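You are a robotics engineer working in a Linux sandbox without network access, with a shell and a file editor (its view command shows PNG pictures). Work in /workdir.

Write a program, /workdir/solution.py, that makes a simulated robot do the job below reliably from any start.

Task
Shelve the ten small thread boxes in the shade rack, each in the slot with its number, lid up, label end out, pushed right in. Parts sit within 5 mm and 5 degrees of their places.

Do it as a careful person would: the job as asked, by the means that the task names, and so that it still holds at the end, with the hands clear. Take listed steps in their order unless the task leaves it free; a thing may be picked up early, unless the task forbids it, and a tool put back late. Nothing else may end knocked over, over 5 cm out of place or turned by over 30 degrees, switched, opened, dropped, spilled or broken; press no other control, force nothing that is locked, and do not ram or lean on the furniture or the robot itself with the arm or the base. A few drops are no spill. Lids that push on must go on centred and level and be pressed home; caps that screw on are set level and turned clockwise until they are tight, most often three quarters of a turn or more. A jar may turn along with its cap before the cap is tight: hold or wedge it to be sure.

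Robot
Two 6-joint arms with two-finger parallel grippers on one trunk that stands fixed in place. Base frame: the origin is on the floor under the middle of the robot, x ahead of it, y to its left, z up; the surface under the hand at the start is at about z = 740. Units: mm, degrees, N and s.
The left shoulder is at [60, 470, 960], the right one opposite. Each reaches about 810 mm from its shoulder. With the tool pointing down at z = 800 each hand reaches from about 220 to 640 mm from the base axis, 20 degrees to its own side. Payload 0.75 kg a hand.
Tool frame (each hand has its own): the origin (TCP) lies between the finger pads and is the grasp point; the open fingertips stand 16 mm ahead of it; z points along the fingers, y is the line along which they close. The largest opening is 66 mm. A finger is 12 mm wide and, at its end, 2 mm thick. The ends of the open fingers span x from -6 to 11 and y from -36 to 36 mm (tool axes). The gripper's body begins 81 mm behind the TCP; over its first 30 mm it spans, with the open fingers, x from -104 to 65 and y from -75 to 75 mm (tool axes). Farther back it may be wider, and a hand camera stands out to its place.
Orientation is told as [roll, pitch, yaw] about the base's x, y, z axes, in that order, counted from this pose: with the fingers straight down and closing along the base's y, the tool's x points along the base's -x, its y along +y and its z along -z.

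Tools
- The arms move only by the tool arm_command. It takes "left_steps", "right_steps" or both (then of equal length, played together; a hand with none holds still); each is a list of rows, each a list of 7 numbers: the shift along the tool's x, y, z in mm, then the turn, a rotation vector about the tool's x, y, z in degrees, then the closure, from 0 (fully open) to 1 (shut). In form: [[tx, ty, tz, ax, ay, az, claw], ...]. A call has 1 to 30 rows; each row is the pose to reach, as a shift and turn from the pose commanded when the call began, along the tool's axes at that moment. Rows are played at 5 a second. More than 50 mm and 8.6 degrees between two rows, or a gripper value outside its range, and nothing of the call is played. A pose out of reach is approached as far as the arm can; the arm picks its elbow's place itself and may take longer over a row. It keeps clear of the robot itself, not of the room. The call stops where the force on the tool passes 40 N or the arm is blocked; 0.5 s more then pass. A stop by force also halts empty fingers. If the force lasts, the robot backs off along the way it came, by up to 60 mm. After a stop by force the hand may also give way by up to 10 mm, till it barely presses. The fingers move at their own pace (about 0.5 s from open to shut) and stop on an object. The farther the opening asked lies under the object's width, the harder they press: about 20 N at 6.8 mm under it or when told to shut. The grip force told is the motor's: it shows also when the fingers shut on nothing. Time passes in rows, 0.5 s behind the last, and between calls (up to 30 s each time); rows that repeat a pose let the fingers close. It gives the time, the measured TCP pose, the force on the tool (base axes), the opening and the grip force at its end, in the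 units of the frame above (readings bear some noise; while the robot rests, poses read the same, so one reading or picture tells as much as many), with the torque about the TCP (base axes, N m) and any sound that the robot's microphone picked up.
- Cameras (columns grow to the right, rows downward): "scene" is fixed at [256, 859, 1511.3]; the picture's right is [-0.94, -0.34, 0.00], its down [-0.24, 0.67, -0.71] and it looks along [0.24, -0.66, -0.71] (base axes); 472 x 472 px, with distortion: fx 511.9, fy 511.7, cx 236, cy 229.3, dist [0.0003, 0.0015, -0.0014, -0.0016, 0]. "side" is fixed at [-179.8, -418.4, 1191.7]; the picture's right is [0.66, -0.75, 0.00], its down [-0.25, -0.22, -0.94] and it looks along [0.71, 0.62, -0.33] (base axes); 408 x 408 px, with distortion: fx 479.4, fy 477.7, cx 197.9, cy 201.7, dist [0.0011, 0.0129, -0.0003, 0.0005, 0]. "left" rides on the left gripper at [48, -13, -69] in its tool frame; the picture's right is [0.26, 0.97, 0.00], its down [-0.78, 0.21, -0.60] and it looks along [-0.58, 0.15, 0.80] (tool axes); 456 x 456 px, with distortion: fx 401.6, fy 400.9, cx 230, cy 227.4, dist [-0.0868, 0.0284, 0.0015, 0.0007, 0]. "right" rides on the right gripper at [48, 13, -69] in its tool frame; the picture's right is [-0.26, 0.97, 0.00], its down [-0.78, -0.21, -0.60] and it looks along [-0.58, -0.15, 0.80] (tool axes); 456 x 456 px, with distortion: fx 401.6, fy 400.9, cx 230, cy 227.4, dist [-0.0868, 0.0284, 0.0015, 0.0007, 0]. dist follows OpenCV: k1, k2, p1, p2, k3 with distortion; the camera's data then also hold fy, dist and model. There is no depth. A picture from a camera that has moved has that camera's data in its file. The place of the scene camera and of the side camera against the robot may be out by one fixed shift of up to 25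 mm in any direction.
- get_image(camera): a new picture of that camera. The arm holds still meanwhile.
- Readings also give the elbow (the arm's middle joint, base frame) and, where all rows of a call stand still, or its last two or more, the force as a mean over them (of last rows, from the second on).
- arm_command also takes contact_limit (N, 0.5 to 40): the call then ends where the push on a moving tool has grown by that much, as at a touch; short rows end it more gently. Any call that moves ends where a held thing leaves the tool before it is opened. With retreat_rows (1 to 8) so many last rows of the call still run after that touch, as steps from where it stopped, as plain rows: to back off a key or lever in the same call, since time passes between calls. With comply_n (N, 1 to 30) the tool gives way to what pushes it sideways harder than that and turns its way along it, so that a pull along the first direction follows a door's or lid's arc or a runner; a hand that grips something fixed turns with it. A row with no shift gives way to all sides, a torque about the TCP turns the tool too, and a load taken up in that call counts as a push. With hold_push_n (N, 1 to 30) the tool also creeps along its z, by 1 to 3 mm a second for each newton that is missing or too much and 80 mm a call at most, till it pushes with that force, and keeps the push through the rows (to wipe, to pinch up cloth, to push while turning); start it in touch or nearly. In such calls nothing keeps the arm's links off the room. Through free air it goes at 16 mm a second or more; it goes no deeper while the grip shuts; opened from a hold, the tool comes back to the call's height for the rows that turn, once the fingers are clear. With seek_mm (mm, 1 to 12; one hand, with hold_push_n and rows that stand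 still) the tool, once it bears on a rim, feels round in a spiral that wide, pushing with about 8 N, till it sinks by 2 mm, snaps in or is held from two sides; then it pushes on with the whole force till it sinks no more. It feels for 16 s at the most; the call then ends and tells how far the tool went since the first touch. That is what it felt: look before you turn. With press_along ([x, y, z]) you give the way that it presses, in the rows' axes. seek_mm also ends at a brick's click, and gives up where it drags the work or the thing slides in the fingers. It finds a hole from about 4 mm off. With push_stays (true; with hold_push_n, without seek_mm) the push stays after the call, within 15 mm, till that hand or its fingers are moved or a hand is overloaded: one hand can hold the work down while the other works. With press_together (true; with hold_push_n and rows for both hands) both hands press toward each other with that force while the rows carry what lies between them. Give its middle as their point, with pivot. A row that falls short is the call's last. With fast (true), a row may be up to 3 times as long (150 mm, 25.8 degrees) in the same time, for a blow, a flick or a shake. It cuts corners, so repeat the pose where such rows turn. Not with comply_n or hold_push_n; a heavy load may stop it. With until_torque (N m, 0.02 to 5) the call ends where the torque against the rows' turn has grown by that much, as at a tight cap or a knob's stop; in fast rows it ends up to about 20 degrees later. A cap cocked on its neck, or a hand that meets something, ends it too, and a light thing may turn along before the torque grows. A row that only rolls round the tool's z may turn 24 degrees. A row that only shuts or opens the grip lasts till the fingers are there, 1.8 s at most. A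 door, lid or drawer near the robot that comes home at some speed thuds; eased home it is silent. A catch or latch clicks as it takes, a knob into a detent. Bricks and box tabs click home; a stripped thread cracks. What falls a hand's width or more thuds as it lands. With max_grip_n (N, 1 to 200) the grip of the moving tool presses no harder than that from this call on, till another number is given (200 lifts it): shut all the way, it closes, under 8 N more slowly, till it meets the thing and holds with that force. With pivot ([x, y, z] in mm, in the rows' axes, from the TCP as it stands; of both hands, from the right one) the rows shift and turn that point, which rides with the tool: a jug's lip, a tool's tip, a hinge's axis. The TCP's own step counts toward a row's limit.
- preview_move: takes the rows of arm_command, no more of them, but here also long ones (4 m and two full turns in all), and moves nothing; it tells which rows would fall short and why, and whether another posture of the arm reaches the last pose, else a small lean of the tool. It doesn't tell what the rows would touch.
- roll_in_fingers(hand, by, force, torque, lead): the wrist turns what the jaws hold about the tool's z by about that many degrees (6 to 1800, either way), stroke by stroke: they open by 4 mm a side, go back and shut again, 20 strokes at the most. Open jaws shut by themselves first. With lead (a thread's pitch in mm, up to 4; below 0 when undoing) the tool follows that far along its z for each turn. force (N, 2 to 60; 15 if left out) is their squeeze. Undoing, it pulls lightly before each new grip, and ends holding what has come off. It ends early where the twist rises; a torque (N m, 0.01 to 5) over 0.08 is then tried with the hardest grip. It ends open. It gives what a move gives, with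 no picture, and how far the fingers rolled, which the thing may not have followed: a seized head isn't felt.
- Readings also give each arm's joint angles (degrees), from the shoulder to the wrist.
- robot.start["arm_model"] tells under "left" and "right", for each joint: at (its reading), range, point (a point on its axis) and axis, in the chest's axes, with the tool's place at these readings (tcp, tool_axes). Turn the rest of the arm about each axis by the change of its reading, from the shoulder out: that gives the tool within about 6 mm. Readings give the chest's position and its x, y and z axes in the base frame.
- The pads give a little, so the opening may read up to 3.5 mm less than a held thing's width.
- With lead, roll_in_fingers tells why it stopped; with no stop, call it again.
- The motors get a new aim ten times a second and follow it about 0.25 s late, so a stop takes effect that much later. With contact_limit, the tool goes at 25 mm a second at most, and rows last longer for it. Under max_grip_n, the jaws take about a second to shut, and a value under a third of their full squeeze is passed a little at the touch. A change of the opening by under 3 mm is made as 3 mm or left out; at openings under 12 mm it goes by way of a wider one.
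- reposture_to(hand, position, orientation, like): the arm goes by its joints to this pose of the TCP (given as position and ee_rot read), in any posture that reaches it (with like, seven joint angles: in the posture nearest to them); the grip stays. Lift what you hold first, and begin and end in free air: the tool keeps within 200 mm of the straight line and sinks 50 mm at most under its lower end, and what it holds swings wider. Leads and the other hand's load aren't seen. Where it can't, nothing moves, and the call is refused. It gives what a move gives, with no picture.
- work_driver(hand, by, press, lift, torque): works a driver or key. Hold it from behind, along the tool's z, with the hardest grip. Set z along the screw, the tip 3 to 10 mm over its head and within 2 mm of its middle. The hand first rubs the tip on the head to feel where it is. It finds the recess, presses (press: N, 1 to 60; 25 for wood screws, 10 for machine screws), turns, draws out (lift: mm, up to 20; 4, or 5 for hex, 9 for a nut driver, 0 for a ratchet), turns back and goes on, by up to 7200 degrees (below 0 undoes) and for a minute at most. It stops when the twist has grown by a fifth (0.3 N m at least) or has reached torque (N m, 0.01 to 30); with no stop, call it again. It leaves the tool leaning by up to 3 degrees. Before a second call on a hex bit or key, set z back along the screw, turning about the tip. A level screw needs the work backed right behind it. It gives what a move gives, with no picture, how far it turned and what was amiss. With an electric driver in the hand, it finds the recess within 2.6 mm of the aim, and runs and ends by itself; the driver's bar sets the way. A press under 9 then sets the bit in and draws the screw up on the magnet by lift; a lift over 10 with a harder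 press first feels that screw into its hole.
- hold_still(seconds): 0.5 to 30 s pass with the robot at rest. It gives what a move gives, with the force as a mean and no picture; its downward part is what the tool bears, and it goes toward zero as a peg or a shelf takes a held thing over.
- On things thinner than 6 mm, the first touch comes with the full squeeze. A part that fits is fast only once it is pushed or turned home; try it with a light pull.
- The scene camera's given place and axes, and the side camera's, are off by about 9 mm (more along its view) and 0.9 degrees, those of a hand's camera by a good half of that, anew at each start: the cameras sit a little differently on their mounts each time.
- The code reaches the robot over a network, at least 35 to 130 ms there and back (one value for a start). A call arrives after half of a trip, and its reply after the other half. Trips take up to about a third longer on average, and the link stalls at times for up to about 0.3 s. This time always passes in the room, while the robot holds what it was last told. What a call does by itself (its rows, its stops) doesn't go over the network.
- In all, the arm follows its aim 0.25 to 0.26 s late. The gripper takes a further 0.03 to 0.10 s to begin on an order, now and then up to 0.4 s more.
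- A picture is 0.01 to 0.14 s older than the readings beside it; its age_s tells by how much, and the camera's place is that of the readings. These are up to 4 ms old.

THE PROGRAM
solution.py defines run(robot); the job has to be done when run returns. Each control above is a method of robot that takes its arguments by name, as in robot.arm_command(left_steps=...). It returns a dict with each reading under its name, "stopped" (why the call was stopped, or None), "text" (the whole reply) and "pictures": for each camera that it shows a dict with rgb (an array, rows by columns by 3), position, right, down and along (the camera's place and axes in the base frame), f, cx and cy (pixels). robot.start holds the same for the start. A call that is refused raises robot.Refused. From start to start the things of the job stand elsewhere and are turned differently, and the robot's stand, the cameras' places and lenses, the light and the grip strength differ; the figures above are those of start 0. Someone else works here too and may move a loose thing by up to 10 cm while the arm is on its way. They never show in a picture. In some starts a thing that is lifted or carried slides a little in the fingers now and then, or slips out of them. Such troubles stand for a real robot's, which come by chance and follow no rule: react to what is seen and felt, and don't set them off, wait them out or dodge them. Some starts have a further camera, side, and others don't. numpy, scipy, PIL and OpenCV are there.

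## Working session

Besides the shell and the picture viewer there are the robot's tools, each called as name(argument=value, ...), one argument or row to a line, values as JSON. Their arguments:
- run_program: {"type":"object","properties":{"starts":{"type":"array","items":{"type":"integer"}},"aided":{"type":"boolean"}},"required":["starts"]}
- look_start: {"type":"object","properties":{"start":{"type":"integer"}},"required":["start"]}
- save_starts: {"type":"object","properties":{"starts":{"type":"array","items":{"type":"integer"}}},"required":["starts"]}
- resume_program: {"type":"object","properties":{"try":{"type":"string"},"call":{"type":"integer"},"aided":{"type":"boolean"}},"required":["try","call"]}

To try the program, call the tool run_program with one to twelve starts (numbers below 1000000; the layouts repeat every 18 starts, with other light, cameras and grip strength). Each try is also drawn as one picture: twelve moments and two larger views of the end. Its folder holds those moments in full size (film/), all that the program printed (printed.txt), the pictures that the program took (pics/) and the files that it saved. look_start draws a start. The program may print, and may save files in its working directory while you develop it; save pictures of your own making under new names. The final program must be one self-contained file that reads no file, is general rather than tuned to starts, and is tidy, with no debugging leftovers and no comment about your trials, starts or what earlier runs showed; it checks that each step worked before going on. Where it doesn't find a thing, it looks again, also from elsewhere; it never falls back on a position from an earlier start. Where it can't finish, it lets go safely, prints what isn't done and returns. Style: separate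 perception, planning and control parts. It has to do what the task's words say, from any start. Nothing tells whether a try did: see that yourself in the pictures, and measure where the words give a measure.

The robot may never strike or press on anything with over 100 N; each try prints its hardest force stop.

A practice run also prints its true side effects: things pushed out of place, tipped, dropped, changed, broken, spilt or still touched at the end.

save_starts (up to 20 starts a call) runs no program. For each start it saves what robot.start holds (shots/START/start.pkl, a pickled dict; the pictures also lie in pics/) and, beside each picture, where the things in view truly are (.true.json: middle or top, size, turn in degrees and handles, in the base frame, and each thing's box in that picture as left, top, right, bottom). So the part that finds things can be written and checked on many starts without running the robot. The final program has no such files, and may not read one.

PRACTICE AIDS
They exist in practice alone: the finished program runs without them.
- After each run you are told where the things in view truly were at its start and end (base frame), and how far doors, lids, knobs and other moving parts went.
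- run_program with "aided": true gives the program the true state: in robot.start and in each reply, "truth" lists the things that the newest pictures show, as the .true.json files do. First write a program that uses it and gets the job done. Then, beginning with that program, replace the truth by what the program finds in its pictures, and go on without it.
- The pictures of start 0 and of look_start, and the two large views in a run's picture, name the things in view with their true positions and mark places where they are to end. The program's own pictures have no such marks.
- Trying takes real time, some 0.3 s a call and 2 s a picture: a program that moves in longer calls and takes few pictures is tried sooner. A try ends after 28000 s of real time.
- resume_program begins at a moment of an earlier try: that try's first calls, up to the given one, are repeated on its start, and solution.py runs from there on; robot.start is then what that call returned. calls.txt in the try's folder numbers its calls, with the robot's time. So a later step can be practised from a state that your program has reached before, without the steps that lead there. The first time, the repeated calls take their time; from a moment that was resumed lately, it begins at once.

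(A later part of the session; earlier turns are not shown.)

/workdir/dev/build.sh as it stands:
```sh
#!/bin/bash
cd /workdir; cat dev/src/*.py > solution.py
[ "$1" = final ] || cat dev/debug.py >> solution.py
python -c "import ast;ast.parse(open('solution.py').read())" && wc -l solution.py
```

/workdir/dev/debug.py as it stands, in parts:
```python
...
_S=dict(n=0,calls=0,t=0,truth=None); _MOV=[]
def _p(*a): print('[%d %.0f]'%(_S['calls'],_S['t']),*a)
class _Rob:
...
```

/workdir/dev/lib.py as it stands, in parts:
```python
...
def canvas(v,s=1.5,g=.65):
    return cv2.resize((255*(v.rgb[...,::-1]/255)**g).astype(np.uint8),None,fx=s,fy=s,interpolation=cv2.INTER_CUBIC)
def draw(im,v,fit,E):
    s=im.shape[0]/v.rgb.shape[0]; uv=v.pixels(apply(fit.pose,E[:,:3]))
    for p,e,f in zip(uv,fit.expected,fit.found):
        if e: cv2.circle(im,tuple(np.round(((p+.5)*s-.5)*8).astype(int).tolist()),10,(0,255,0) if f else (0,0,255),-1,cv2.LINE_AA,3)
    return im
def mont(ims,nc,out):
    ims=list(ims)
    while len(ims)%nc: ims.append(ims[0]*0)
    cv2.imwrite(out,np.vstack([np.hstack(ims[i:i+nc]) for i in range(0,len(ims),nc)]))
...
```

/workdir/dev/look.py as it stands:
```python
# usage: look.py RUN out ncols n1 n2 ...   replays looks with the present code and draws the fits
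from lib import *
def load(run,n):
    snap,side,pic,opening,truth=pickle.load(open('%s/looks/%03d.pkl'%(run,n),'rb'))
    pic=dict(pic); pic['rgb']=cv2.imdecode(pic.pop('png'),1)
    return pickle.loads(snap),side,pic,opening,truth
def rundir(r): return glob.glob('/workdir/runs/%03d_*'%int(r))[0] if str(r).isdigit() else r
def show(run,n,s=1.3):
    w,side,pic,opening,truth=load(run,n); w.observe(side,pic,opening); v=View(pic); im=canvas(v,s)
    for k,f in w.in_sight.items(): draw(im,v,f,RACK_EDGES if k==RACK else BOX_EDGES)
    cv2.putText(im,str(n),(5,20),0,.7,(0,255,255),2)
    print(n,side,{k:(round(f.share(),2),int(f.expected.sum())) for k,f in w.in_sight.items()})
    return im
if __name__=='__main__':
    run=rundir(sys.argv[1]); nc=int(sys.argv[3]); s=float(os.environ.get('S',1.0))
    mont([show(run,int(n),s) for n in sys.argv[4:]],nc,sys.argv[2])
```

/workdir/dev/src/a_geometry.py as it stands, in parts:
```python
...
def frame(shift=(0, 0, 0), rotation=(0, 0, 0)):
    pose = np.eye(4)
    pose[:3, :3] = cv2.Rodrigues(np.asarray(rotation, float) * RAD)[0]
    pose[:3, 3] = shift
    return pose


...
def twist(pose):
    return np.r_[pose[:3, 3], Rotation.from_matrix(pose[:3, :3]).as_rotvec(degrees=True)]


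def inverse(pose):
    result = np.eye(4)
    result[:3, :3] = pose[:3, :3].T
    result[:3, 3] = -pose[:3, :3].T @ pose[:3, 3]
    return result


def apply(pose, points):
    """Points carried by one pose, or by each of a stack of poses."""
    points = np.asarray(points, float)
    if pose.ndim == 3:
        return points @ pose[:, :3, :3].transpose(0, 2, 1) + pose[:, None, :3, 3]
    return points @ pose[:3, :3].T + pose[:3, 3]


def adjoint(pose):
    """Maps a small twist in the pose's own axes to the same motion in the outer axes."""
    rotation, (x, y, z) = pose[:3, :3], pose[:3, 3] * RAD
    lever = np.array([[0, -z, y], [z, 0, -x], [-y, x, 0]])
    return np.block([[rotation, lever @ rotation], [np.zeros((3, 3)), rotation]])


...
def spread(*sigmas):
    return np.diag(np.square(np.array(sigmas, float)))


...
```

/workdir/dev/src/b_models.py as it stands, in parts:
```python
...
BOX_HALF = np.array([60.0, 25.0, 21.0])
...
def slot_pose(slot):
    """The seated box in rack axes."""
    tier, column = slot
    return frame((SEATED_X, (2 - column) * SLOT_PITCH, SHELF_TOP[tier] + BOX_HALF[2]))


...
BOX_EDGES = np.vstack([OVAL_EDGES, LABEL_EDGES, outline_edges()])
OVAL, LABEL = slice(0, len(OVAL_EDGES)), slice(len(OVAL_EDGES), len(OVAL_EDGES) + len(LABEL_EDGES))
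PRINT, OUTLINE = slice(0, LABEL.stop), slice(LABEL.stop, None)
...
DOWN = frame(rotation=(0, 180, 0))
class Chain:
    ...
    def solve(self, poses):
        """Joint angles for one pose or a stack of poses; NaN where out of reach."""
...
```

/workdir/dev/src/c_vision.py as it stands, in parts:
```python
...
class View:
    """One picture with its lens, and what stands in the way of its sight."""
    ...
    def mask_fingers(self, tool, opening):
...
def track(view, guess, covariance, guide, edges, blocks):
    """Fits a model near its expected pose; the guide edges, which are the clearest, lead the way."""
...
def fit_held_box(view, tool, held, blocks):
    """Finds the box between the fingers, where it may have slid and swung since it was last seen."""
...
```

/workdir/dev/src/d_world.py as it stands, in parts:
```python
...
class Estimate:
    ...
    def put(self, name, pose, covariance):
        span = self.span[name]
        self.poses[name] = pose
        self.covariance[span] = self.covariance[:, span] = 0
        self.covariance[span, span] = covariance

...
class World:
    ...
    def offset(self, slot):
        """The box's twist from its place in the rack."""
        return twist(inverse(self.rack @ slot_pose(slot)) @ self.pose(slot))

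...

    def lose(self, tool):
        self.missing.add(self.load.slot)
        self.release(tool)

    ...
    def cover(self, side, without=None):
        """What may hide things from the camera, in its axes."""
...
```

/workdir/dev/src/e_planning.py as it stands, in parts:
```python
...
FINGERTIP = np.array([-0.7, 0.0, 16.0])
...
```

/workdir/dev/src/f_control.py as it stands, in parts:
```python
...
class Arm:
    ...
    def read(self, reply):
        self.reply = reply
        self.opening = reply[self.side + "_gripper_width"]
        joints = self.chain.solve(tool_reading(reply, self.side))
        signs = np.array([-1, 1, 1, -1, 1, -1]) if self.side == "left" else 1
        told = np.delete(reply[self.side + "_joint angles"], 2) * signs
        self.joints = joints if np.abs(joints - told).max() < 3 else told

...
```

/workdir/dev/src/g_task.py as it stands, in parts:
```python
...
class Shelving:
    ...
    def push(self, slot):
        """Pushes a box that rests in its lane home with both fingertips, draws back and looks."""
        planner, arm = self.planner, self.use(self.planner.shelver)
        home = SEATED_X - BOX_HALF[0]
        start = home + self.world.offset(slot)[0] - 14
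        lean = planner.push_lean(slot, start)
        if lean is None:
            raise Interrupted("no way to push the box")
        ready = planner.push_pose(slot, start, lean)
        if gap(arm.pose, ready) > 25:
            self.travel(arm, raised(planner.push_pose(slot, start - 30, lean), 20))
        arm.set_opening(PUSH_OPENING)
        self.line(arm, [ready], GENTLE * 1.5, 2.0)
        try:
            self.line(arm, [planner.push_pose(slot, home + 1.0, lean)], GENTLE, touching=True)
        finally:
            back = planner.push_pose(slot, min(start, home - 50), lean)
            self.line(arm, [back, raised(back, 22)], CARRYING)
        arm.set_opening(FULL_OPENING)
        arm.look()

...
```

View /workdir/v/a.png

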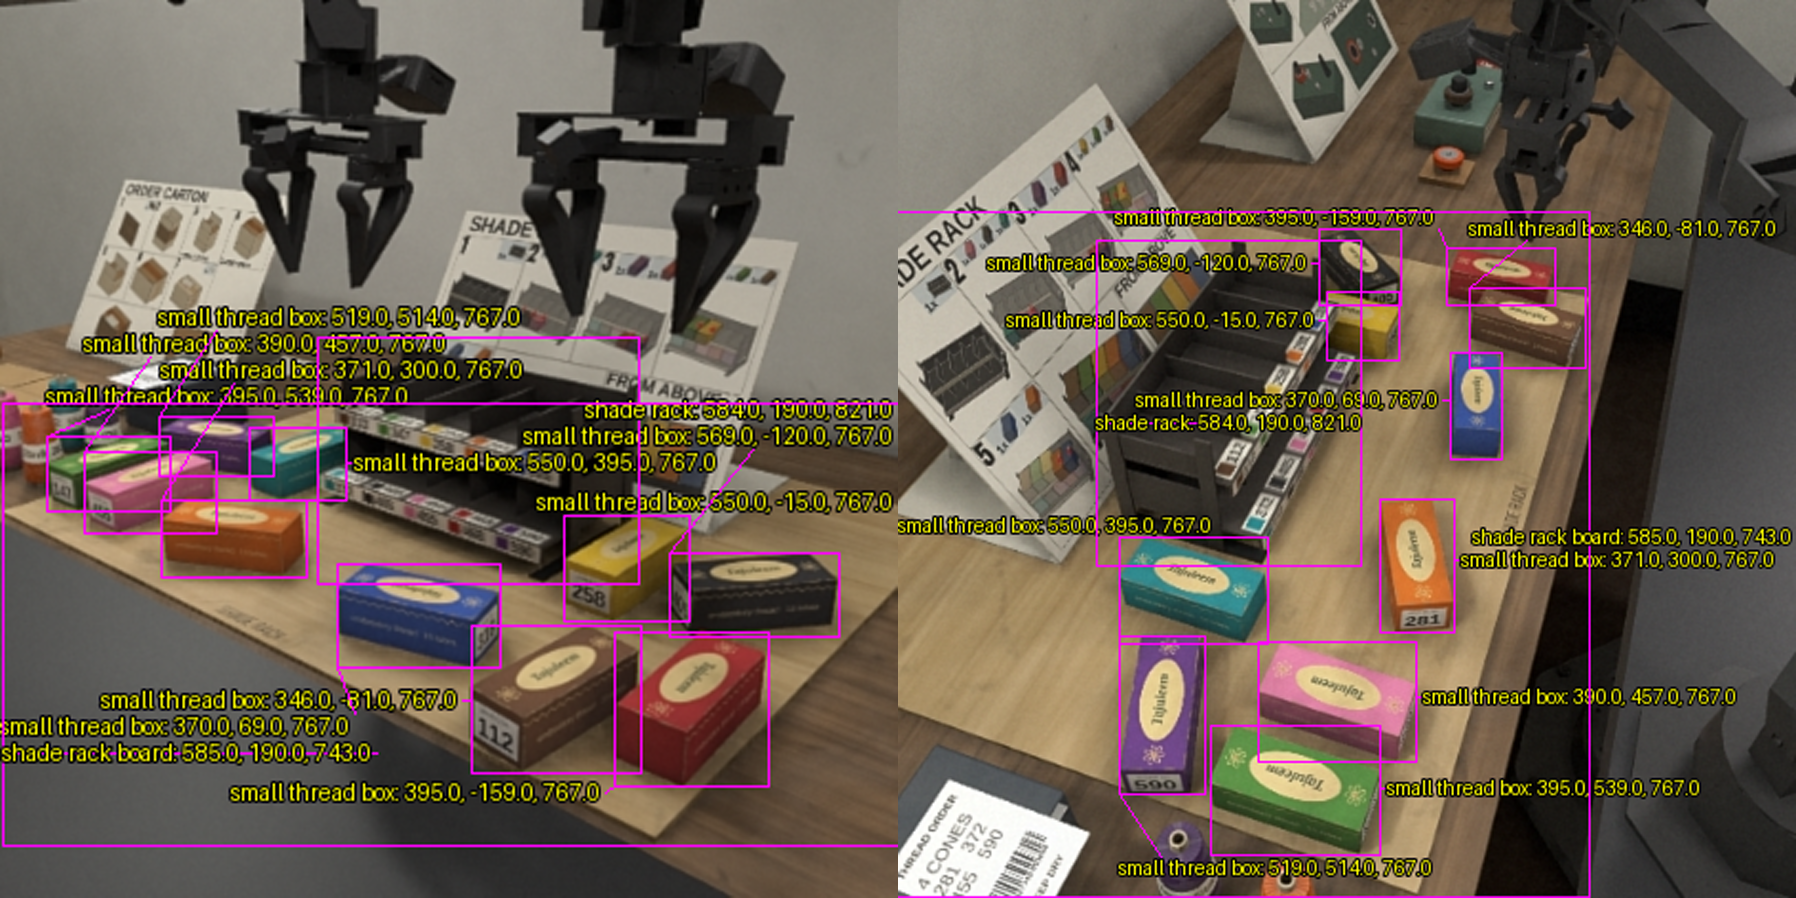

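View /workdir/v/b.png

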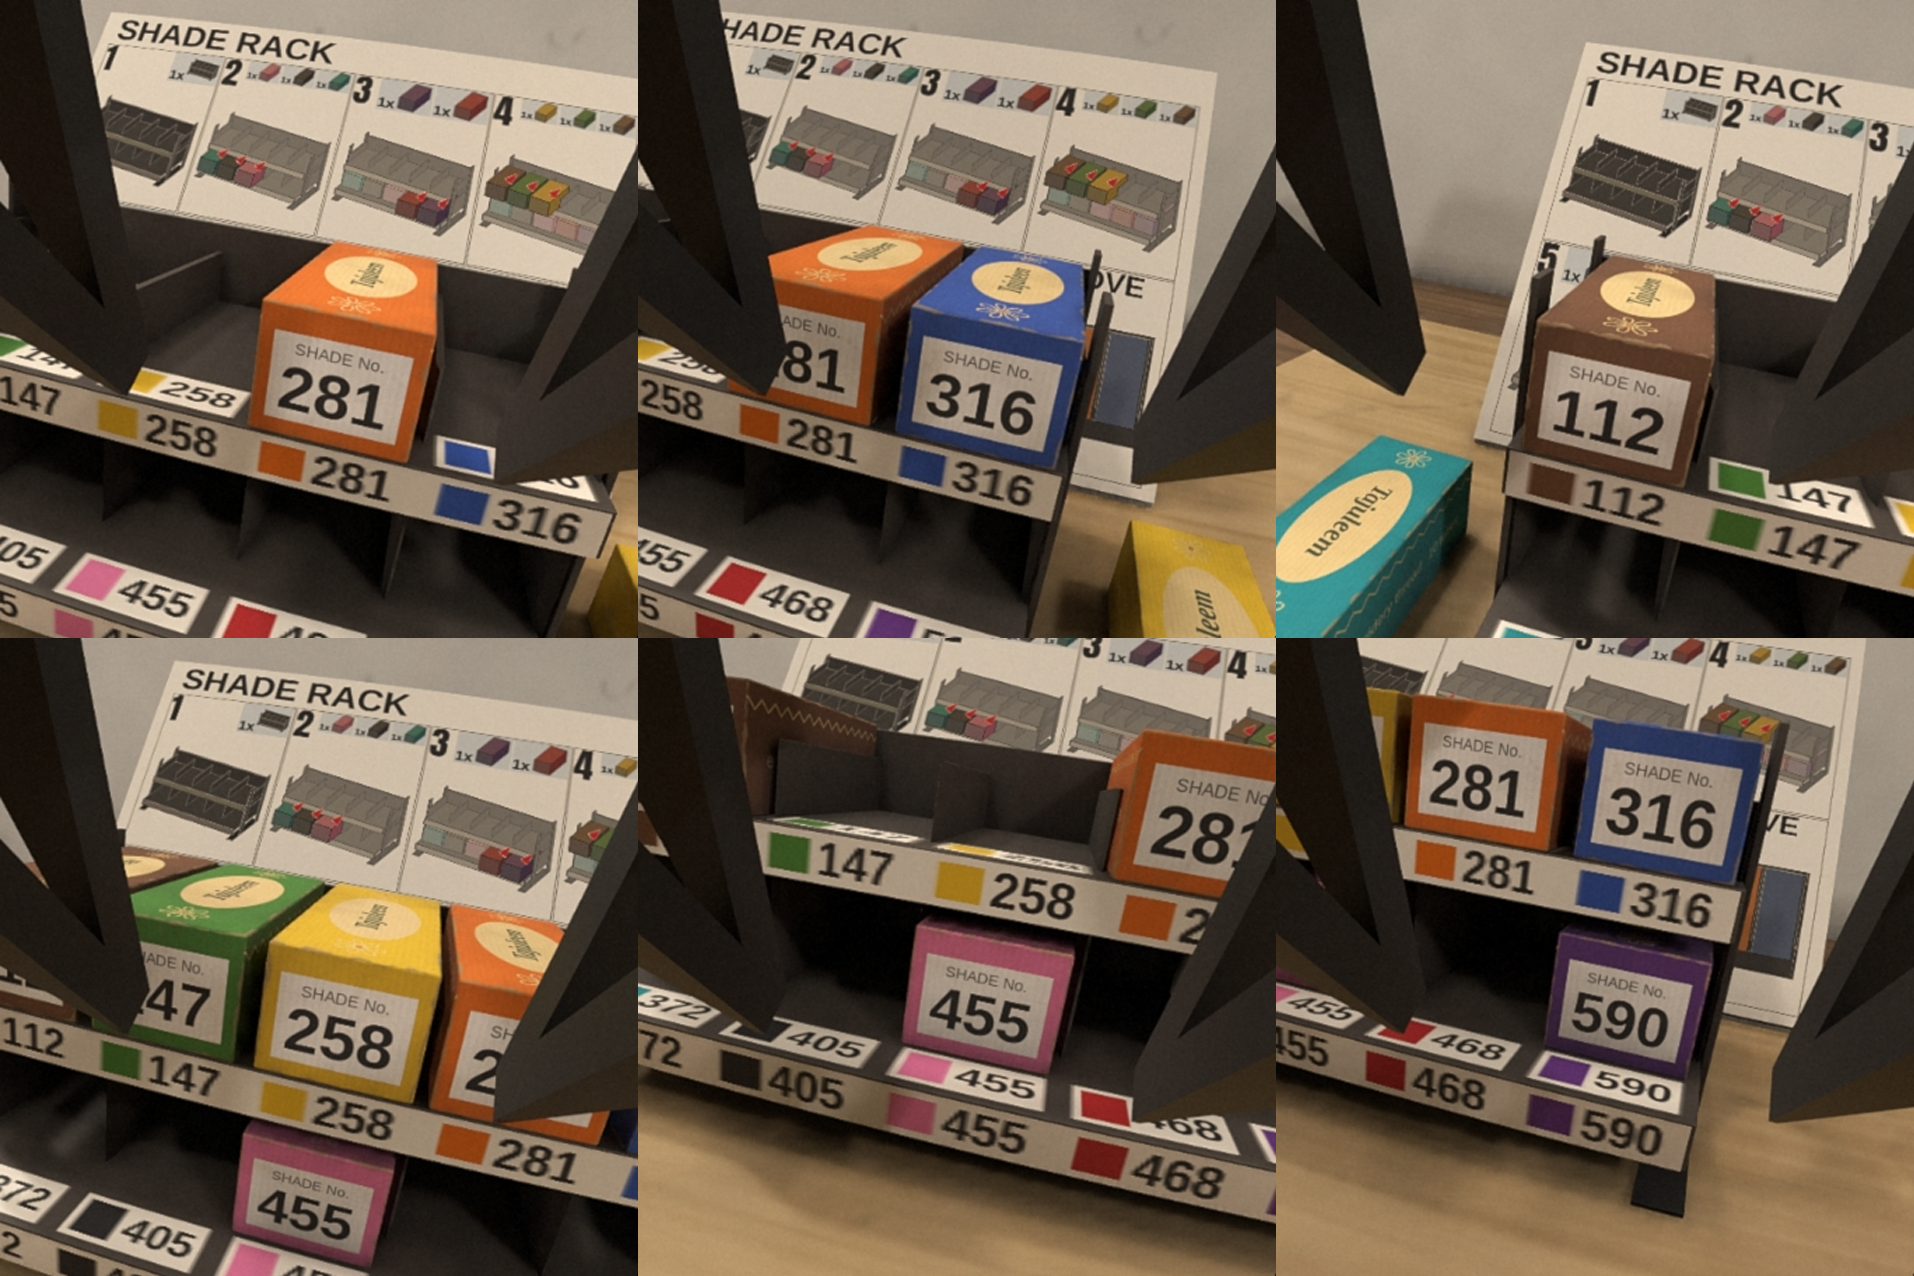

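```bash
cd /workdir; python - <<'E'
import re
def sub(f,a,b):
    s=open('dev/src/'+f).read(); assert s.count(a)==1,(f,a,s.count(a)); open('dev/src/'+f,'w').write(s.replace(a,b))
sub('d_world.py','''    def lose(self, tool):''','''    def shove(self, slot, fingertips):
        """Expects a box to lie just ahead of the fingertips that pushed it."""
        ahead = apply(inverse(self.rack @ slot_pose(slot)), fingertips)[0] + BOX_HALF[0]
        depth = np.clip(ahead, self.offset(slot)[0], 0)
        self.estimate.put(slot, self.rack @ slot_pose(slot) @ frame(X * depth), spread(4, 2.5, 1.5, 0.7, 0.7, 1.5))

    def lose(self, tool):''')
sub('g_task.py','''        finally:
            back =''','''        finally:
            self.world.shove(slot, apply(arm.pose, FINGERTIP))
            back =''')
E
dev/build.sh
```

```text
1771 solution.py
```

run_program(
  starts=[0,1,2,3],
  aided=true,
)

```text
start 0: the program ran to its end; ended at 691 s after 377 calls; force stops 0; side effects: none; picture: runs/008_start0/film.png
truly, at the start (base frame, mm): small thread box middle [346.0, -81.0, 767.0], turned -97.0 degrees; small thread box middle [395.0, 539.0, 767.0], turned -89.0 degrees; small thread box middle [550.0, -15.0, 767.0], turned -91.0 degrees; small thread box middle [371.0, 300.0, 767.0], turned -155.0 degrees; small thread box middle [370.0, 69.0, 767.0], turned 14.0 degrees; small thread box middle [550.0, 395.0, 767.0], turned 89.0 degrees; small thread box middle [569.0, -120.0, 767.0], turned -131.0 degrees; small thread box middle [390.0, 457.0, 767.0], turned -90.0 degrees; small thread box middle [395.0, -159.0, 767.0], turned 91.0 degrees; small thread box middle [519.0, 514.0, 767.0], turned -160.0 degrees; shade rack middle [584.0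, 190.0, 821.0], turned -90.0 degrees; shade rack board middle [585.0, 190.0, 743.0], turned -90.0 degrees
truly, at the end (base frame, mm): small thread box middle [595.0, 302.0, 867.0], turned -90.0 degrees; small thread box middle [595.0, 246.0, 867.0], turned -90.0 degrees; small thread box middle [595.0, 188.0, 867.0], turned -90.0 degrees; small thread box middle [595.0, 134.0, 867.0], turned -90.0 degrees; small thread box middle [595.0, 77.0, 867.0], turned -90.0 degrees; small thread box middle [595.0, 303.0, 801.0], turned -90.0 degrees; small thread box middle [595.0, 246.0, 801.0], turned -90.0 degrees; small thread box middle [595.0, 190.0, 801.0], turned -90.0 degrees; small thread box middle [595.0, 133.0, 801.0], turned -90.0 degrees; small thread box middle [595.0, 79.0, 801.0], turned -90.0 degrees; orange banded cone middle [365.0, 627.0, 787.0], turned 70.0 degrees; purple banded cone middle [443.0, 627.0, 787.0], turned -150.0 degrees; knurled nut middle [555.0, -550.0, 825.0], turned -90.0 degrees; cracked drive wheel middle [555.0, -550.0, 809.0], turned 0.0 degrees; pink banded cone middle [365.0, 705.0, 787.0], turned 0.0 degrees; new drive wheel middle [535.0, -430.0, 768.0], turned 0.0 degrees
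  1.9 -0.9] w 48.8
[356 654]   mv l 10.0 [432. 248. 811.] err [0.9 0.3 0.5] w 48.8
[357 654] look 98 l 01:0.70/143 rack:0.85/67 dtool [-0.1 -0.2  0.2] held [-25.9  -0.3   6.4   0.5 -17.    0.4] True  
[357 654]     nose [-60.1   0.2   4.2] rpy [ 0.3 -0.1  0. ]
[358 656]   mv l 10.0 [450. 249. 810.] err [-0.9  0.9 -0.8] w 48.8
[359 656] look 99 l 01:0.72/143 rack:0.91/55 dtool [-0.1 -0.1  0.2] held [-25.9  -0.3   6.4   0.5 -17.    0.4] True  
[359 656]     nose [-42.2   0.8   2.3] rpy [ 0.2 -0.1 -0.1]
[360 658]   mv l 10.0 [470. 248. 809.] err [-0.4  0.5 -1. ] w 48.8
[361 658] look 100 l 01:0.71/136 rack:0.77/44 dtool [-0.1  0.2  0.1] held [-25.8  -0.3   6.3   0.6 -17.1   0.5] True  
[361 658]     nose [-22.7   0.2   1.5] rpy [-0.1 -0.1 -0.1]
[362 660]   mv l 10.0 [512. 247. 810.] err [-0.8 -0.6  0.9] w 48.8
[363 662]   mv l 10.0 [514. 247. 810.] err [ 1.7 -1.1  2.7] w 48.8
[365 665]   mv l 15.0 [458. 248. 812.] err [0.3 0.1 1.3] w 60.7
[366 665] look 101 l rack:0.79/108 00:0.72/40 02:0.78/32 dtool [-0.1  0.1 -0. ]   
[366 665] PUSH ((0, 1), array([-49.2,  -0.5,   0.4,  -0.3,  -0.2,   0.2]))
[368 674]   mv l 15.0 [457. 247. 816.] err [ 1.2 -0.6  1.8] w 27.4
[369 677]   mv l 10.0 [519. 247. 813.] err [-1.1 -1.7 -1.2] w 27.4
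[370 679]   mv l 22.0 [458. 245. 838.] err [ 2.  -2.9  2.5] w 27.4
[372 681] look 102 l rack:0.75/248 00:0.72/53 01:0.75/80 02:0.79/39 10:0.75/63 11:0.76/68 12:0.83/35 dtool [-0.1 -0.1 -0.1]   
[372 681]   offset [ 0.7 -0.2  0.4  0.  -0.8  0.1]
[373 684]   mv l 34.0 [420. 106. 936.] err [-0.3  0.5 -0.2] w 65.9
[374 684] look 103 l rack:0.89/287 13:0.85/159 14:0.74/159 12:0.81/149 01:0.78/65 02:0.98/66 03:0.85/68 04:0.85/68 11:0.88/40 dtool [-0.2 -0.1  0.2]   
[375 687]   mv l 34.0 [419. 245. 936.] err [-1.1  0.   0.2] w 65.9
[376 687] look 104 l rack:0.84/314 12:0.88/119 10:0.73/180 11:0.86/159 00:0.79/72 01:0.81/68 02:0.95/62 03:0.73/52 dtool [-0.2  0.2 -0.1]   
[376 687] FINISH (array([578.2, 192.4, 746. ,  -0. ,   0. ,   0.2]), [0.8, 0.7, 0.7, 0.5, 0.5, 1.1, 1.1, 0.9, 1.0, 1.2], {'left': array([-0.2,  0.1,  0.3,  0.9,  1. ,  1.1,  0. , -0.1, -0.1, -0.8,  1.7,  1.7, -0.9, -0.7,  0.2, -0. ,  0. ,  0.1,  0.3,  0.1, -0.3, -0. ,  0. ,  0. ]), 'right': array([-0.6, -0.3,  0.2,  1.8,  1.3,  3.3,  0. , -0.1, -0.1,  1.7, -0.7,  0.1, -0.1,  1.2,  0. , -0. ,  0.2,  0.1,  0.1,  0.1, -0. , -0. ,  0. , -0. ])}, {'left': np.float64(0.8795180722891566), 'right': np.float64(0.975)})
[377 691]   mv l 34.0 [ 298.  470. 1071.] err [-1.7 -0.2  0.7] w 65.9

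start 1: the program ran to its end; ended at 640 s after 329 calls; force stops 0; side effects: none; picture: runs/008_start1/film.png
truly, at the start (base frame, mm): small thread box middle [390.0, 23.0, 767.0], turned -90.0 degrees; small thread box middle [454.0, 629.0, 767.0], turned -97.0 degrees; small thread box middle [550.0, 85.0, 767.0], turned -91.0 degrees; small thread box middle [338.0, 426.0, 767.0], turned 26.0 degrees; small thread box middle [332.0, 161.0, 767.0], turned -37.0 degrees; small thread box middle [565.0, 505.0, 767.0], turned -93.0 degrees; small thread box middle [550.0, 0.0, 767.0], turned -89.0 degrees; small thread box middle [390.0, 557.0, 767.0], turned -90.0 degrees; small thread box middle [395.0, -59.0, 767.0], turned 91.0 degrees; small thread box middle [561.0, 613.0, 767.0], turned -6.0 degrees; shade rack middle [584.0, 290.0, 821.0], turned -90.0 degrees
truly, at the end (base frame, mm): small thread box middle [595.0, 403.0, 867.0], turned -90.0 degrees; small thread box middle [595.0, 346.0, 867.0], turned -90.0 degrees; small thread box middle [595.0, 291.0, 867.0], turned -90.0 degrees; small thread box middle [595.0, 235.0, 867.0], turned -90.0 degrees; small thread box middle [595.0, 179.0, 867.0], turned -90.0 degrees; small thread box middle [595.0, 403.0, 801.0], turned -90.0 degrees; small thread box middle [595.0, 347.0, 801.0], turned -90.0 degrees; small thread box middle [595.0, 289.0, 801.0], turned -90.0 degrees; small thread box middle [595.0, 235.0, 801.0], turned -90.0 degrees; small thread box middle [595.0, 177.0, 801.0], turned -90.0 degrees; knurled nut middle [555.0, -450.0, 825.0], turned -90.0 degrees; cracked drive wheel middle [555.0, -450.0, 809.0], turned 0.0 degrees; orange banded cone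 middle [365.0, 727.0, 787.0], turned 70.0 degrees; bobbin winder middle [555.0, -500.0, 790.0], turned -90.0 degrees; purple banded cone middle [443.0, 727.0, 787.0], turned -150.0 degrees; new drive wheel middle [535.0, -330.0, 768.0], turned 0.0 degrees
:0.72/58 11:0.65/68 12:0.83/36 dtool [-0.   0.  -0.3] held [-26.    0.    9.1  -0.6 -42.4  -0.1] True  
[308 600]     nose [-60.9  -1.1   2.1] rpy [-0.2  0.3 -0.1]
[309 602]   mv l 10.0 [452. 342. 812.] err [-0.  -1.  -1.3] w 48.8
[310 604]   mv l 10.0 [453. 343. 813.] err [ 0.7 -0.  -0.4] w 48.8
[311 604] look 88 l 01:0.79/42 rack:0.71/51 10:0.73/37 11:0.78/64 dtool [-0.3 -0.1 -0.2] held [-26.    0.    9.1  -0.6 -42.4  -0.1] True  
[311 604]     nose [-40.8  -0.2   1.8] rpy [-0.2  0.1 -0.1]
[312 606]   mv l 10.0 [472. 342. 813.] err [ 0.3 -0.3  0.2] w 48.8
[313 606] look 89 l 01:0.81/42 rack:0.91/47 11:0.78/59 dtool [0.1 0.1 0.2] held [-26.    0.    9.   -0.6 -42.4  -0.1] True  
[313 606]     nose [-21.3  -0.5   3. ] rpy [-0.2 -0.3 -0.2]
[314 609]   mv l 10.0 [513. 342. 812.] err [ 0.1 -0.1  0.3] w 48.8
[315 610]   mv l 10.0 [514. 342. 810.] err [1.  0.  0.3] w 48.8
[317 614]   mv l 15.0 [453. 342. 815.] err [ 1.6 -1.3  1.5] w 60.8
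[318 614] look 90 l rack:0.74/128 01:0.76/68 10:0.78/59 11:0.76/67 12:0.81/36 dtool [ 0.4 -0.2 -0.1]   
[318 614] PUSH ((0, 1), array([-50.8,   0. ,   1.3,   0. ,  -1.4,   0.2]))
[320 622]   mv l 15.0 [457. 341. 815.] err [1.1 0.2 1. ] w 28.0
[321 625]   mv l 10.0 [521. 338. 813.] err [-0.9 -2.  -0.9] w 28.0
[322 628]   mv l 22.0 [458. 339. 837.] err [ 2.1 -1.3  1.4] w 28.0
[324 629] look 91 l rack:0.72/220 01:0.55/85 10:0.78/49 11:0.76/68 12:0.81/42 dtool [-0.4 -0.2  0.1]   
[324 629]   offset [ 0.2  0.9  0.4 -0.  -0.6  0.1]
[325 633]   mv l 34.0 [414. 206. 939.] err [-1.4 -0.1 -1. ] w 66.0
[326 633] look 92 l rack:0.81/320 14:0.71/159 13:0.75/159 12:0.72/151 01:0.85/61 02:0.82/65 03:0.76/68 04:0.81/68 11:0.80/41 dtool [0.2 0.4 0.2]   
[327 636]   mv l 34.0 [416. 345. 940.] err [-1.2 -0.3  0.2] w 66.0
[328 636] look 93 l rack:0.80/309 11:0.69/159 12:0.79/133 10:0.72/166 00:0.81/68 01:0.79/68 02:0.86/65 03:0.76/42 dtool [-0.  -0.1  0. ]   
[328 636] FINISH (array([579.2, 285.9, 746. ,   0. ,  -0.1,  -0.4]), [0.4, 0.3, 0.8, 0.4, 0.1, 0.8, 1.1, 1.0, 0.8, 1.6], {'left': array([-0.1,  0. ,  0.2, -0.8,  0.6, -1.1, -0. , -0. , -0. , -0.4,  0.4,  1.6, -1.3, -0.3,  0.3,  0.3,  0.1, -0. , -0. ,  0.1, -0.1,  0. ,  0. , -0. ]), 'right': array([-0.5, -0.7,  1.2,  1.9, -0.8, -3.7, -0. , -0.1,  0.1, -1.9, -3. ,  0.6,  1. ,  0.2, -0.3,  0. , -0.3, -0.1,  0.2,  0.1,  0.1, -0. , -0.1, -0. ])}, {'left': np.float64(0.7777777777777778), 'right': np.float64(0.9054054054054054)})
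[329 640]   mv l 34.0 [ 301.  469. 1070.] err [ 0.7 -0.6  0.3] w 66.0

start 2: the program ran to its end; ended at 901 s after 463 calls; force stops 0; side effects: none; picture: runs/008_start2/film.png
truly, at the start (base frame, mm): small thread box middle [390.0, -77.0, 767.0], turned -90.0 degrees; small thread box middle [343.0, 539.0, 767.0], turned -98.0 degrees; small thread box middle [550.0, -15.0, 767.0], turned -91.0 degrees; small thread box middle [340.0, 322.0, 767.0], turned -83.0 degrees; small thread box middle [341.0, 54.0, 767.0], turned -83.0 degrees; small thread box middle [550.0, 395.0, 767.0], turned 89.0 degrees; small thread box middle [529.0, -121.0, 767.0], turned -43.0 degrees; small thread box middle [359.0, 450.0, 767.0], turned 101.0 degrees; small thread box middle [413.0, -180.0, 767.0], turned -16.0 degrees; small thread box middle [550.0, 480.0, 767.0], turned -89.0 degrees; shade rack middle [584.0, 190.0, 821.0], turned -90.0 degrees; shade rack board middle [585.0, 190.0, 743.0], turned -90.0 degrees
truly, at the end (base frame, mm): small thread box middle [595.0, 303.0, 867.0], turned -90.0 degrees; small thread box middle [595.0, 246.0, 867.0], turned -90.0 degrees; small thread box middle [595.0, 189.0, 867.0], turned -90.0 degrees; small thread box middle [595.0, 135.0, 867.0], turned -90.0 degrees; small thread box middle [595.0, 78.0, 867.0], turned -90.0 degrees; small thread box middle [595.0, 302.0, 801.0], turned -90.0 degrees; small thread box middle [595.0, 246.0, 801.0], turned -90.0 degrees; small thread box middle [595.0, 191.0, 801.0], turned -90.0 degrees; small thread box middle [595.0, 135.0, 801.0], turned -90.0 degrees; small thread box middle [595.0, 79.0, 801.0], turned -90.0 degrees; orange banded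 cone middle [365.0, 627.0, 787.0], turned 70.0 degrees; purple banded cone middle [443.0, 627.0, 787.0], turned -150.0 degrees; knurled nut middle [555.0, -550.0, 825.0], turned -90.0 degrees; pink banded cone middle [365.0, 705.0, 787.0], turned 0.0 degrees; cracked drive wheel middle [555.0, -550.0, 809.0], turned 0.0 degrees; new drive wheel middle [535.0, -430.0, 768.0], turned 0.0 degrees
.] err [-0.3  1.1  0.3] w 48.5
[441 855] look 116 l 00:0.62/132 rack:0.81/26 dtool [-0.4 -0.2  0.2] held [-24.8  -0.1   8.7   0.6 -11.9   0.5] True  
[441 855]     nose [-61.6   1.1   3.8] rpy [ 0.1 -0.  -0.1]
[442 857]   mv l 10.0 [461. 300. 812.] err [-0.8 -0.5 -0.9] w 48.5
[443 857] look 117 l 00:0.63/132 rack:0.72/25 dtool [-0.1 -0.  -0.1] held [-24.8  -0.1   8.7   0.6 -11.9   0.5] True  
[443 857]     nose [-42.1  -0.5   2.2] rpy [ 0.3 -0.2 -0.4]
[444 860]   mv l 10.0 [480. 301. 812.] err [-1.   0.5 -0.4] w 48.5
[445 860] look 118 l 00:0.63/125 rack:0.77/31 dtool [ 0.  -0.1  0.1] held [-24.8  -0.1   8.7   0.6 -11.8   0.4] True  
[445 860]     nose [-23.    1.1   2.1] rpy [-0.3  0.1  0.2]
[446 862]   mv l 10.0 [519. 300. 811.] err [ 0.7  0.2 -0.5] w 48.5
[447 864]   mv l 10.0 [518. 300. 810.] err [-0.2  0.5  0.7] w 48.5
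[449 867]   mv l 15.0 [462. 300. 813.] err [-0.6 -0.3  0.1] w 60.5
[450 867] look 119 l rack:0.84/55 00:0.77/129 dtool [ 0.3  0.  -0. ]   
[450 867] PUSH ((0, 0), array([-56.9,   0.9,  -0.6,   0.2,   0. ,   0. ]))
[453 879]   mv l 15.0 [459. 299. 817.] err [ 0.6 -1.5  3.6] w 27.6
[454 880]   mv l 10.0 [458. 300. 815.] err [-0.7 -0.7  0.6] w 27.6
[455 884]   mv l 10.0 [529. 299. 815.] err [-1.2 -0.8  1.4] w 27.6
[456 888]   mv l 22.0 [460. 298. 839.] err [ 1.6 -2.2  2.7] w 27.6
[458 889] look 120 l rack:0.86/162 00:0.76/83 01:0.79/47 10:0.84/68 dtool [ 0.   0.1 -0.2]   
[458 889]   offset [ 1.2  0.6  0.4 -0.1 -0.9 -0.1]
[459 893]   mv l 34.0 [423. 112. 938.] err [-0.1  0.4 -0.1] w 65.5
[460 893] look 121 l rack:0.92/325 13:0.84/159 12:0.79/151 14:0.76/159 00:0.81/32 01:0.88/65 02:0.91/68 03:0.79/68 04:0.84/68 11:0.82/38 dtool [-0.1 -0.2  0.1]   
[461 896]   mv l 34.0 [421. 252. 938.] err [-2.   0.3 -0. ] w 65.5
[462 896] look 122 l rack:0.86/309 12:0.85/131 10:0.83/159 11:0.84/159 00:0.81/68 01:0.81/68 02:0.97/65 03:0.73/33 dtool [ 0.3  0.3 -0. ]   
[462 896] FINISH (array([587.6, 187.8, 746. ,   0. ,  -0. ,  -0.2]), [1.1, 0.5, 0.8, 1.0, 0.5, 1.2, 1.5, 1.4, 1.2, 1.6], {'left': array([-0.2, -0. ,  0.3, -0. , -2.2,  3.1,  0. , -0.1, -0. , -0.1,  0.5,  1.5, -0.4, -0.3,  0.5,  0. , -0. ,  0.1, -0.1,  0.2,  0. , -0. , -0. ,  0. ]), 'right': array([-0.7, -0.2,  0.3,  1.3, -0.3, -0.8,  0. ,  0. ,  0. , -0.8, -1.1,  0.1, -2.1,  0.5,  0.2,  0.1,  0.1, -0. , -0.2,  0.1, -0.1, -0. , -0. , -0. ])}, {'left': np.float64(0.8235294117647058), 'right': np.float64(0.9382716049382716)})
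[463 900]   mv l 34.0 [ 301.  469. 1070.] err [ 0.5 -0.8  0.6] w 65.5

start 3: the program ran to its end; ended at 748 s after 381 calls; force stops 0; side effects: none; picture: runs/008_start3/film.png
truly, at the start (base frame, mm): small thread box middle [440.0, -27.0, 767.0], turned -90.0 degrees; small thread box middle [445.0, 589.0, 767.0], turned -89.0 degrees; small thread box middle [600.0, 35.0, 767.0], turned -91.0 degrees; small thread box middle [402.0, 350.0, 767.0], turned 175.0 degrees; small thread box middle [402.0, 110.0, 767.0], turned -65.0 degrees; small thread box middle [600.0, 445.0, 767.0], turned 89.0 degrees; small thread box middle [566.0, -71.0, 767.0], turned -159.0 degrees; small thread box middle [392.0, 485.0, 767.0], turned -115.0 degrees; small thread box middle [394.0, -120.0, 767.0], turned 78.0 degrees; small thread box middle [615.0, 533.0, 767.0], turned 84.0 degrees; shade rack middle [634.0, 240.0, 821.0], turned -90.0 degrees; shade rack board middle [635.0, 240.0, 743.0], turned -90.0 degrees
truly, at the end (base frame, mm): small thread box middle [645.0, 353.0, 867.0], turned -90.0 degrees; small thread box middle [645.0, 297.0, 867.0], turned -90.0 degrees; small thread box middle [645.0, 240.0, 867.0], turned -90.0 degrees; small thread box middle [645.0, 183.0, 867.0], turned -90.0 degrees; small thread box middle [645.0, 128.0, 867.0], turned -90.0 degrees; small thread box middle [645.0, 353.0, 801.0], turned -90.0 degrees; small thread box middle [645.0, 297.0, 801.0], turned -90.0 degrees; small thread box middle [645.0, 241.0, 801.0], turned -90.0 degrees; small thread box middle [645.0, 185.0, 801.0], turned -90.0 degrees; small thread box middle [645.0, 129.0, 801.0], turned -90.0 degrees; orange banded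 cone middle [415.0, 677.0, 787.0], turned 70.0 degrees; knurled nut middle [605.0, -500.0, 825.0], turned -90.0 degrees; purple banded cone middle [493.0, 677.0, 787.0], turned -150.0 degrees; cracked drive wheel middle [605.0, -500.0, 809.0], turned 0.0 degrees; pink banded cone middle [415.0, 755.0, 787.0], turned 0.0 degrees; new drive wheel middle [585.0, -380.0, 768.0], turned 0.0 degrees
 298. 811.] err [ 0.   0.9 -0.1] w 48.8
[360 708] look 98 l 01:0.70/136 00:0.95/22 dtool [-0.1  0.   0. ] held [-28.1  -0.2   6.2   0.3 -11.8  -0.3] True  
[360 708]     nose [-61.1   0.6   3. ] rpy [ 0.3 -0.1 -0.1]
[361 711]   mv l 10.0 [498. 298. 810.] err [-1.4  0.9 -0.3] w 48.8
[362 712]   mv l 10.0 [499. 297. 810.] err [-0.1  0.  -0.5] w 48.8
[363 712] look 99 l 01:0.65/136 dtool [-0.  0.  0.] held [-28.1  -0.2   6.2   0.3 -11.9  -0.3] True  
[363 712]     nose [-41.2   0.4   2.6] rpy [-0.  -0.1  0.1]
[364 714]   mv l 10.0 [517. 298. 810.] err [-1.   0.3 -0.4] w 48.8
[365 714] look 100 l 01:0.68/129 dtool [-0.  0.  0.] held [-28.1  -0.2   6.3   0.3 -11.8  -0.3] True  
[365 714]     nose [-23.    0.5   2.2] rpy [-0.1 -0.  -0. ]
[366 717]   mv l 10.0 [558. 297. 809.] err [-0.3 -0.  -0.3] w 48.8
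[367 718]   mv l 10.0 [560. 298. 808.] err [1.3 0.5 0.4] w 48.8
[369 722]   mv l 15.0 [507. 298. 810.] err [ 0.3  0.6 -0.2] w 60.7
[370 722] look 101 l rack:0.89/54 00:0.66/38 01:0.61/135 dtool [-0.4 -0.3 -0.3]   
[370 722] PUSH ((0, 1), array([-52.3,   0.1,  -0.7,   0. ,   0.3,   0.4]))
[372 731]   mv l 15.0 [503. 296. 813.] err [-0.1  1.  -0.3] w 27.8
[373 734]   mv l 10.0 [570. 295. 813.] err [-1.1 -0.3 -0.6] w 27.8
[374 737]   mv l 22.0 [506. 295. 840.] err [ 2.5 -0.6  4.1] w 27.8
[376 738] look 102 l rack:0.82/225 00:0.60/73 01:0.67/87 02:0.60/43 10:0.67/52 11:0.78/68 12:0.82/39 dtool [0.1 0.  0.3]   
[376 738]   offset [ 0.5  1.   0.6 -0.  -0.9  0.1]
[377 742]   mv l 34.0 [456. 154. 944.] err [-0.7  0.3  0.7] w 65.9
[378 742] look 103 l rack:0.89/318 14:0.74/159 13:0.87/159 12:0.79/162 01:0.86/63 02:0.87/69 03:0.85/68 04:0.79/68 11:0.82/56 dtool [-0.   0.3  0.8]   
[379 744]   mv l 34.0 [455. 293. 945.] err [-0.5 -0.3  0.8] w 65.9
[380 744] look 104 l rack:0.85/321 12:0.83/141 10:0.76/180 11:0.84/159 00:0.75/71 01:0.76/68 02:0.88/67 03:0.76/51 dtool [-0.1  0.4 -0.4]   
[380 744] FINISH (array([628.9, 242.2, 746. ,   0.1,  -0.1,   0.3]), [0.9, 0.5, 0.4, 0.5, 0.5, 1.0, 0.9, 0.6, 0.9, 0.8], {'left': array([ 1.1, -0.1,  0.1, -2.7,  1.8,  4.3, -0.1, -0.2, -0.2,  0.1,  0.9,  0.5, -1.3,  0.4,  0.2,  0.2,  0.2,  0.2,  0.1,  0.5, -0.3,  0. ,  0. , -0. ]), 'right': array([-0.4, -0.1,  0.2,  2.4,  0. , -2.7,  0. , -0.1,  0. , -1.1, -1.2,  0.4, -1.1, -1.1,  0.1,  0.1, -0.1, -0.1, -0.2, -0. ,  0.3,  0. , -0. , -0. ])}, {'left': np.float64(0.9344262295081968), 'right': np.float64(0.9135802469135802)})
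[381 748]   mv l 34.0 [ 300.  469. 1070.] err [-0.3 -1.1  0.6] w 65.9
```

```bash
cd /workdir; python - <<'E'
s=open('dev/debug.py').read()
s=s.replace("def _p(*a): print('[%d %.0f]'%(_S['calls'],_S['t']),*a)","import builtins\n_LOG=open('log.txt','w')\ndef _p(*a): builtins.print('[%d %.0f]'%(_S['calls'],_S['t']),*a,file=_LOG,flush=True)\ndef print(*a): _p('SAY',*a); builtins.print(*a)")
open('dev/debug.py','w').write(s)
E
cat > dev/scan.sh <<'E'
#!/bin/bash
for d in /workdir/runs/$1*; do f=$d/log.txt; [ -f $f ] || f=$d/printed.txt; echo "== $d  DO:$(grep -c '] DO' $f) PUSH:$(grep -c '] PUSH' $f) SEARCH:$(grep -c '] SEARCH' $f)"; grep -E "Trying|MOVED|MISSING|STOPPED|REFUSED|TEXT|PUT_LOAD|DRAW_OUT|Not done|False|Error" $f | grep -v "joints allow" | sed -E 's/ (rack|[01][0-4]):[0-9.]+\/[0-9]+//g; s/dtool \[[^]]*\]//; s/ +/ /g' | cut -c1-${W:-170} | head -${N:-25}; done
E
chmod +x dev/scan.sh; dev/scan.sh 008; dev/build.sh
```

```text
== /workdir/runs/008_start0  DO:13 PUSH:10 SEARCH:0
[9 13] look 2 l MOVED rack[ 2.3 -5.2 -0. 0. -0. -1.3] 
[33 60] look 13 l MOVED 01[ 7.2 -2.2 -0.4 -0.3 -0. 0.8] 
[86 154] look 27 l MOVED 01[-5.6 2.2 0.6 0.2 0.1 -0.8] 
[125 219] DRAW_OUT 
[336 614] look 92 r held [-14. 0. 12. 0. -12. 0.] False 
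Trying again: the held box is not seen.
[336 614] PUT_LOAD_ASIDE 
[338 618] look 93 r held [-14. 0. 12. 0. -12. 0.] False 
[344 626] look 94 r MOVED 01[-0.7 -0.5 3.6 0.6 0.3 -1.2] 
== /workdir/runs/008_start1  DO:11 PUSH:10 SEARCH:0
[11 18] look 3 l MOVED rack[ 2.4 3.9 -0. 0. -0. 1. ] 
[66 134] look 22 l held [-34.4 -0.1 6.6 0.1 -12.1 -0.5] True MOVED 14[ 3.6 -1.4 -0.8 -1.7 -0.4 2. ] 
== /workdir/runs/008_start2  DO:16 PUSH:10 SEARCH:1
[9 16] look 2 l MOVED rack[ 13.8 -15.7 0. 0. 0. -0.1] 
[11 22] look 3 l MOVED rack[ -1. -12.4 -0. -0. -0. -2.9] 
[21 39] look 8 l MOVED 04[ 0.1 -0.1 -0.1 0. 0. 179.8] 
[37 77] STOPPED arm_command stopped in row 8 (left hand): the held thing left the tool; the commanded pose is now the measured one
[37 77] TEXT ['stopped in row 8 (left hand): the held thing left the tool; the commanded pose is now the measured one']
Trying again: the box slipped out.
[41 83] look 14 l MOVED 13[ -9.2 0.2 -62.2 0.2 0.1 -1.4] 
[156 297] look 41 l held [-25.5 -0.2 8.6 0.7 0.3 0.9] False 
[156 297] DRAW_OUT 
[158 301] look 42 l held [-25.5 -0.2 8.6 0.7 0.3 0.9] False 
Trying again: the held box is not seen.
[158 301] PUT_LOAD_ASIDE 
[213 401] look 58 l MOVED 11[-4.5 -1.2 -0.9 -0.1 0.1 0.2] 
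[227 429] look 61 l held [-34. 0. 8. 0. -24. 0.] False 
Trying again: the held box is not seen.
[227 429] PUT_LOAD_ASIDE 
[230 439] look 62 l held [-34. 0. 8. 0. -24. 0.] False 
Trying again: the hand is held up.
[231 442] PUT_LOAD_ASIDE 
[233 444] look 63 l held [-34. 0. 8. 0. -24. 0.] False 
Trying again: the hand is held up.
[234 447] PUT_LOAD_ASIDE 
[243 459] look 65 l MOVED 10[ 0.1 0.1 4.8 -0.1 0. 0.2] 
[283 531] look 76 l held [-44.7 0.2 10. -1. -43. -1.2] False 
[283 531] DRAW_OUT 
== /workdir/runs/008_start3  DO:14 PUSH:10 SEARCH:0
[6 8] look 1 r MOVED 14[ 1.4 6.4 -0. 0. 0. -3.1] 
[19 32] look 7 l MOVED 02[ -0.9 -0.3 -0. -0. 0. 180. ] 
[77 145] look 24 l MOVED 14[ 1.1 -0.1 4.1 -0.2 -0.2 0.5] 
[234 440] look 65 l MOVED 04[ 1.7 -1.3 5.3 -0.2 -0.1 0.1] 
[341 668] look 92 r held [ 14. -0. 12. 18.8 -0. 179. ] False 
Trying again: the held box is not seen.
[341 668] PUT_LOAD_ASIDE 
[343 672] look 93 r held [ 14. -0. 12. 18.8 -0. 179. ] False 
1774 solution.py
```

```bash
cd /workdir/dev; cat > held.py <<'E'
# held.py out ncols RUNDIR:n ...   draws the held-box fit before judgement
from look import *
import look
ims=[]
for a in sys.argv[3:]:
    r,n=a.split(':'); run='/workdir/runs/'+r; w,side,pic,opening,truth=load(run,int(n))
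    v=View(pic); joints=w.estimate.chains[side].solve(v.told@inverse(w.told_mounts[side])); w.last_joints[side]=joints
    mount=w.estimate.mounts[side]; v.mask_fingers(inverse(mount),opening); im=canvas(v,1.0)
    if w.load:
        held=w.load.pose; m=adjoint(inverse(held)); cov=m@spread(3,.7,3,.7,2.5,1.2)@m.T; bl=w.cover(side,w.load.slot)
        f=track(v,inverse(mount)@held,cov,BOX_EDGES[PRINT],BOX_EDGES,bl); g=fit_held_box(v,inverse(mount),held,bl)
        if f: draw(im,v,g or f,BOX_EDGES); print(a,[(int(f.found[p].sum()),int(f.expected[p].sum())) for p in (OVAL,LABEL,OUTLINE)],g is not None,twist(inverse(mount@(g or f).pose)@DOWN))
        else: print(a,'none')
    cv2.putText(im,a,(5,20),0,.6,(0,255,255),2); ims.append(im)
mont(ims,int(sys.argv[2]),sys.argv[1])
E
python held.py ../v/a.png 4 008_start0:{92,93} 008_start2:{14,41,42,61,63,76} 008_start3:{92,93} 008_start1:{88,89}; grep -A8 -B8 "STOPPED" ../runs/008_start2/printed.txt | grep -v allow | cut -c1-200
```

```text
008_start0:92 [(35, 56), (13, 15), (12, 40)] False [-15.1   -1.08  12.37   5.86 -11.72   0.76]
008_start0:93 [(35, 56), (14, 15), (15, 40)] False [-15.12  -1.07  12.4    5.81 -11.7    0.8 ]
008_start2:41 [(38, 56), (28, 35), (13, 44)] False [-25.45  -0.16   8.56   0.69   0.25   0.95]
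008_start2:42 [(34, 56), (23, 36), (17, 49)] False [-25.96  -0.16   9.04   0.66  -1.9    0.69]
008_start2:61 [(16, 56), (9, 34), (9, 48)] False [-32.24   1.87  13.16   0.54 -28.13   1.61]
008_start2:63 [(11, 56), (4, 35), (9, 49)] False [-31.5    1.58  12.01  -0.86 -26.15  -0.39]
008_start2:76 [(0, 0), (29, 30), (6, 21)] False [-44.6    0.2    9.98  -1.04 -42.97  -1.24]
008_start3:92 [(56, 56), (0, 0), (9, 48)] False [ 20.16  -5.11  16.39  13.53  -5.27 174.25]
008_start3:93 [(55, 56), (0, 0), (8, 46)] False [ 19.76  -4.74  15.88  14.09  -6.2  174.74]
008_start1:88 [(0, 0), (26, 28), (7, 14)] True [-26.01   0.04   9.06  -0.62 -42.39  -0.07]
008_start1:89 [(0, 0), (27, 28), (7, 14)] True [-26.     0.05   9.04  -0.58 -42.37  -0.06]
[29 58]   mv r 34.0 [428. -41. 987.] err [-0.5  0.9  0.4] w 66.0
[30 58] look 12 r rack:0.95/64 01:0.93/126 12:0.92/159 dtool [ 1.3 -0.2  1.4]   
[30 58] DO ('left', (1, 3), '0', array([-34.,   8.,  12.,   0.,   0.]), array([344.1, 321.7, 766.9,   0. ,   0. ,   6.5]), None)
[31 64]   mv r 34.0 [ 300. -469. 1072.] err [-0.4  1.5  2.2] w 66.0
[32 68]   mv l 34.0 [305. 316. 843.] err [ 0.6 -1.4 -0.2] w 66.0
[33 68] look 13 l rack:0.84/157 13:0.86/118 00:0.89/140 04:0.88/153 dtool [-0.4  0.2 -0.2]   
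[34 70]   mv l 22.0 [311. 318. 812.] err [ 0.3  0.2 -0.7] w 66.0
[35 72]   mv l 10.0 [311. 316. 775.] err [ 0.6 -1.3 -0.3] w 66.0
[37 77] STOPPED arm_command stopped in row 8 (left hand): the held thing left the tool; the commanded pose is now the measured one
[37 77] TEXT ['stopped in row 8 (left hand): the held thing left the tool; the commanded pose is now the measured one']
Trying again: the box slipped out.
[38 78] SEARCH (1, 3)
[39 81]   mv l 34.0 [ 288.  308. 1038.] err [-0.1 -0.3 -0.6] w 0.0
[41 83] look 14 l rack:0.83/350 13:0.94/98 00:0.85/140 04:0.88/178 11:0.94/48 dtool [-0.1 -0.1  0.2]  MOVED 13[ -9.2   0.2 -62.2   0.2   0.1  -1.4] 
[41 83] DO ('left', (1, 4), '0', array([-34.,   8.,  12.,   0.,   0.]), array([344.6,  53.3, 767.1,   0. ,   0. ,   7. ]), None)
[42 88]   mv l 34.0 [305.  48. 845.] err [-0.2 -0.8  1.7] w 66.0
[43 88] look 15 l rack:0.86/236 14:0.90/115 12:0.89/101 dtool [ 0.   0.2 -0.2]   
```

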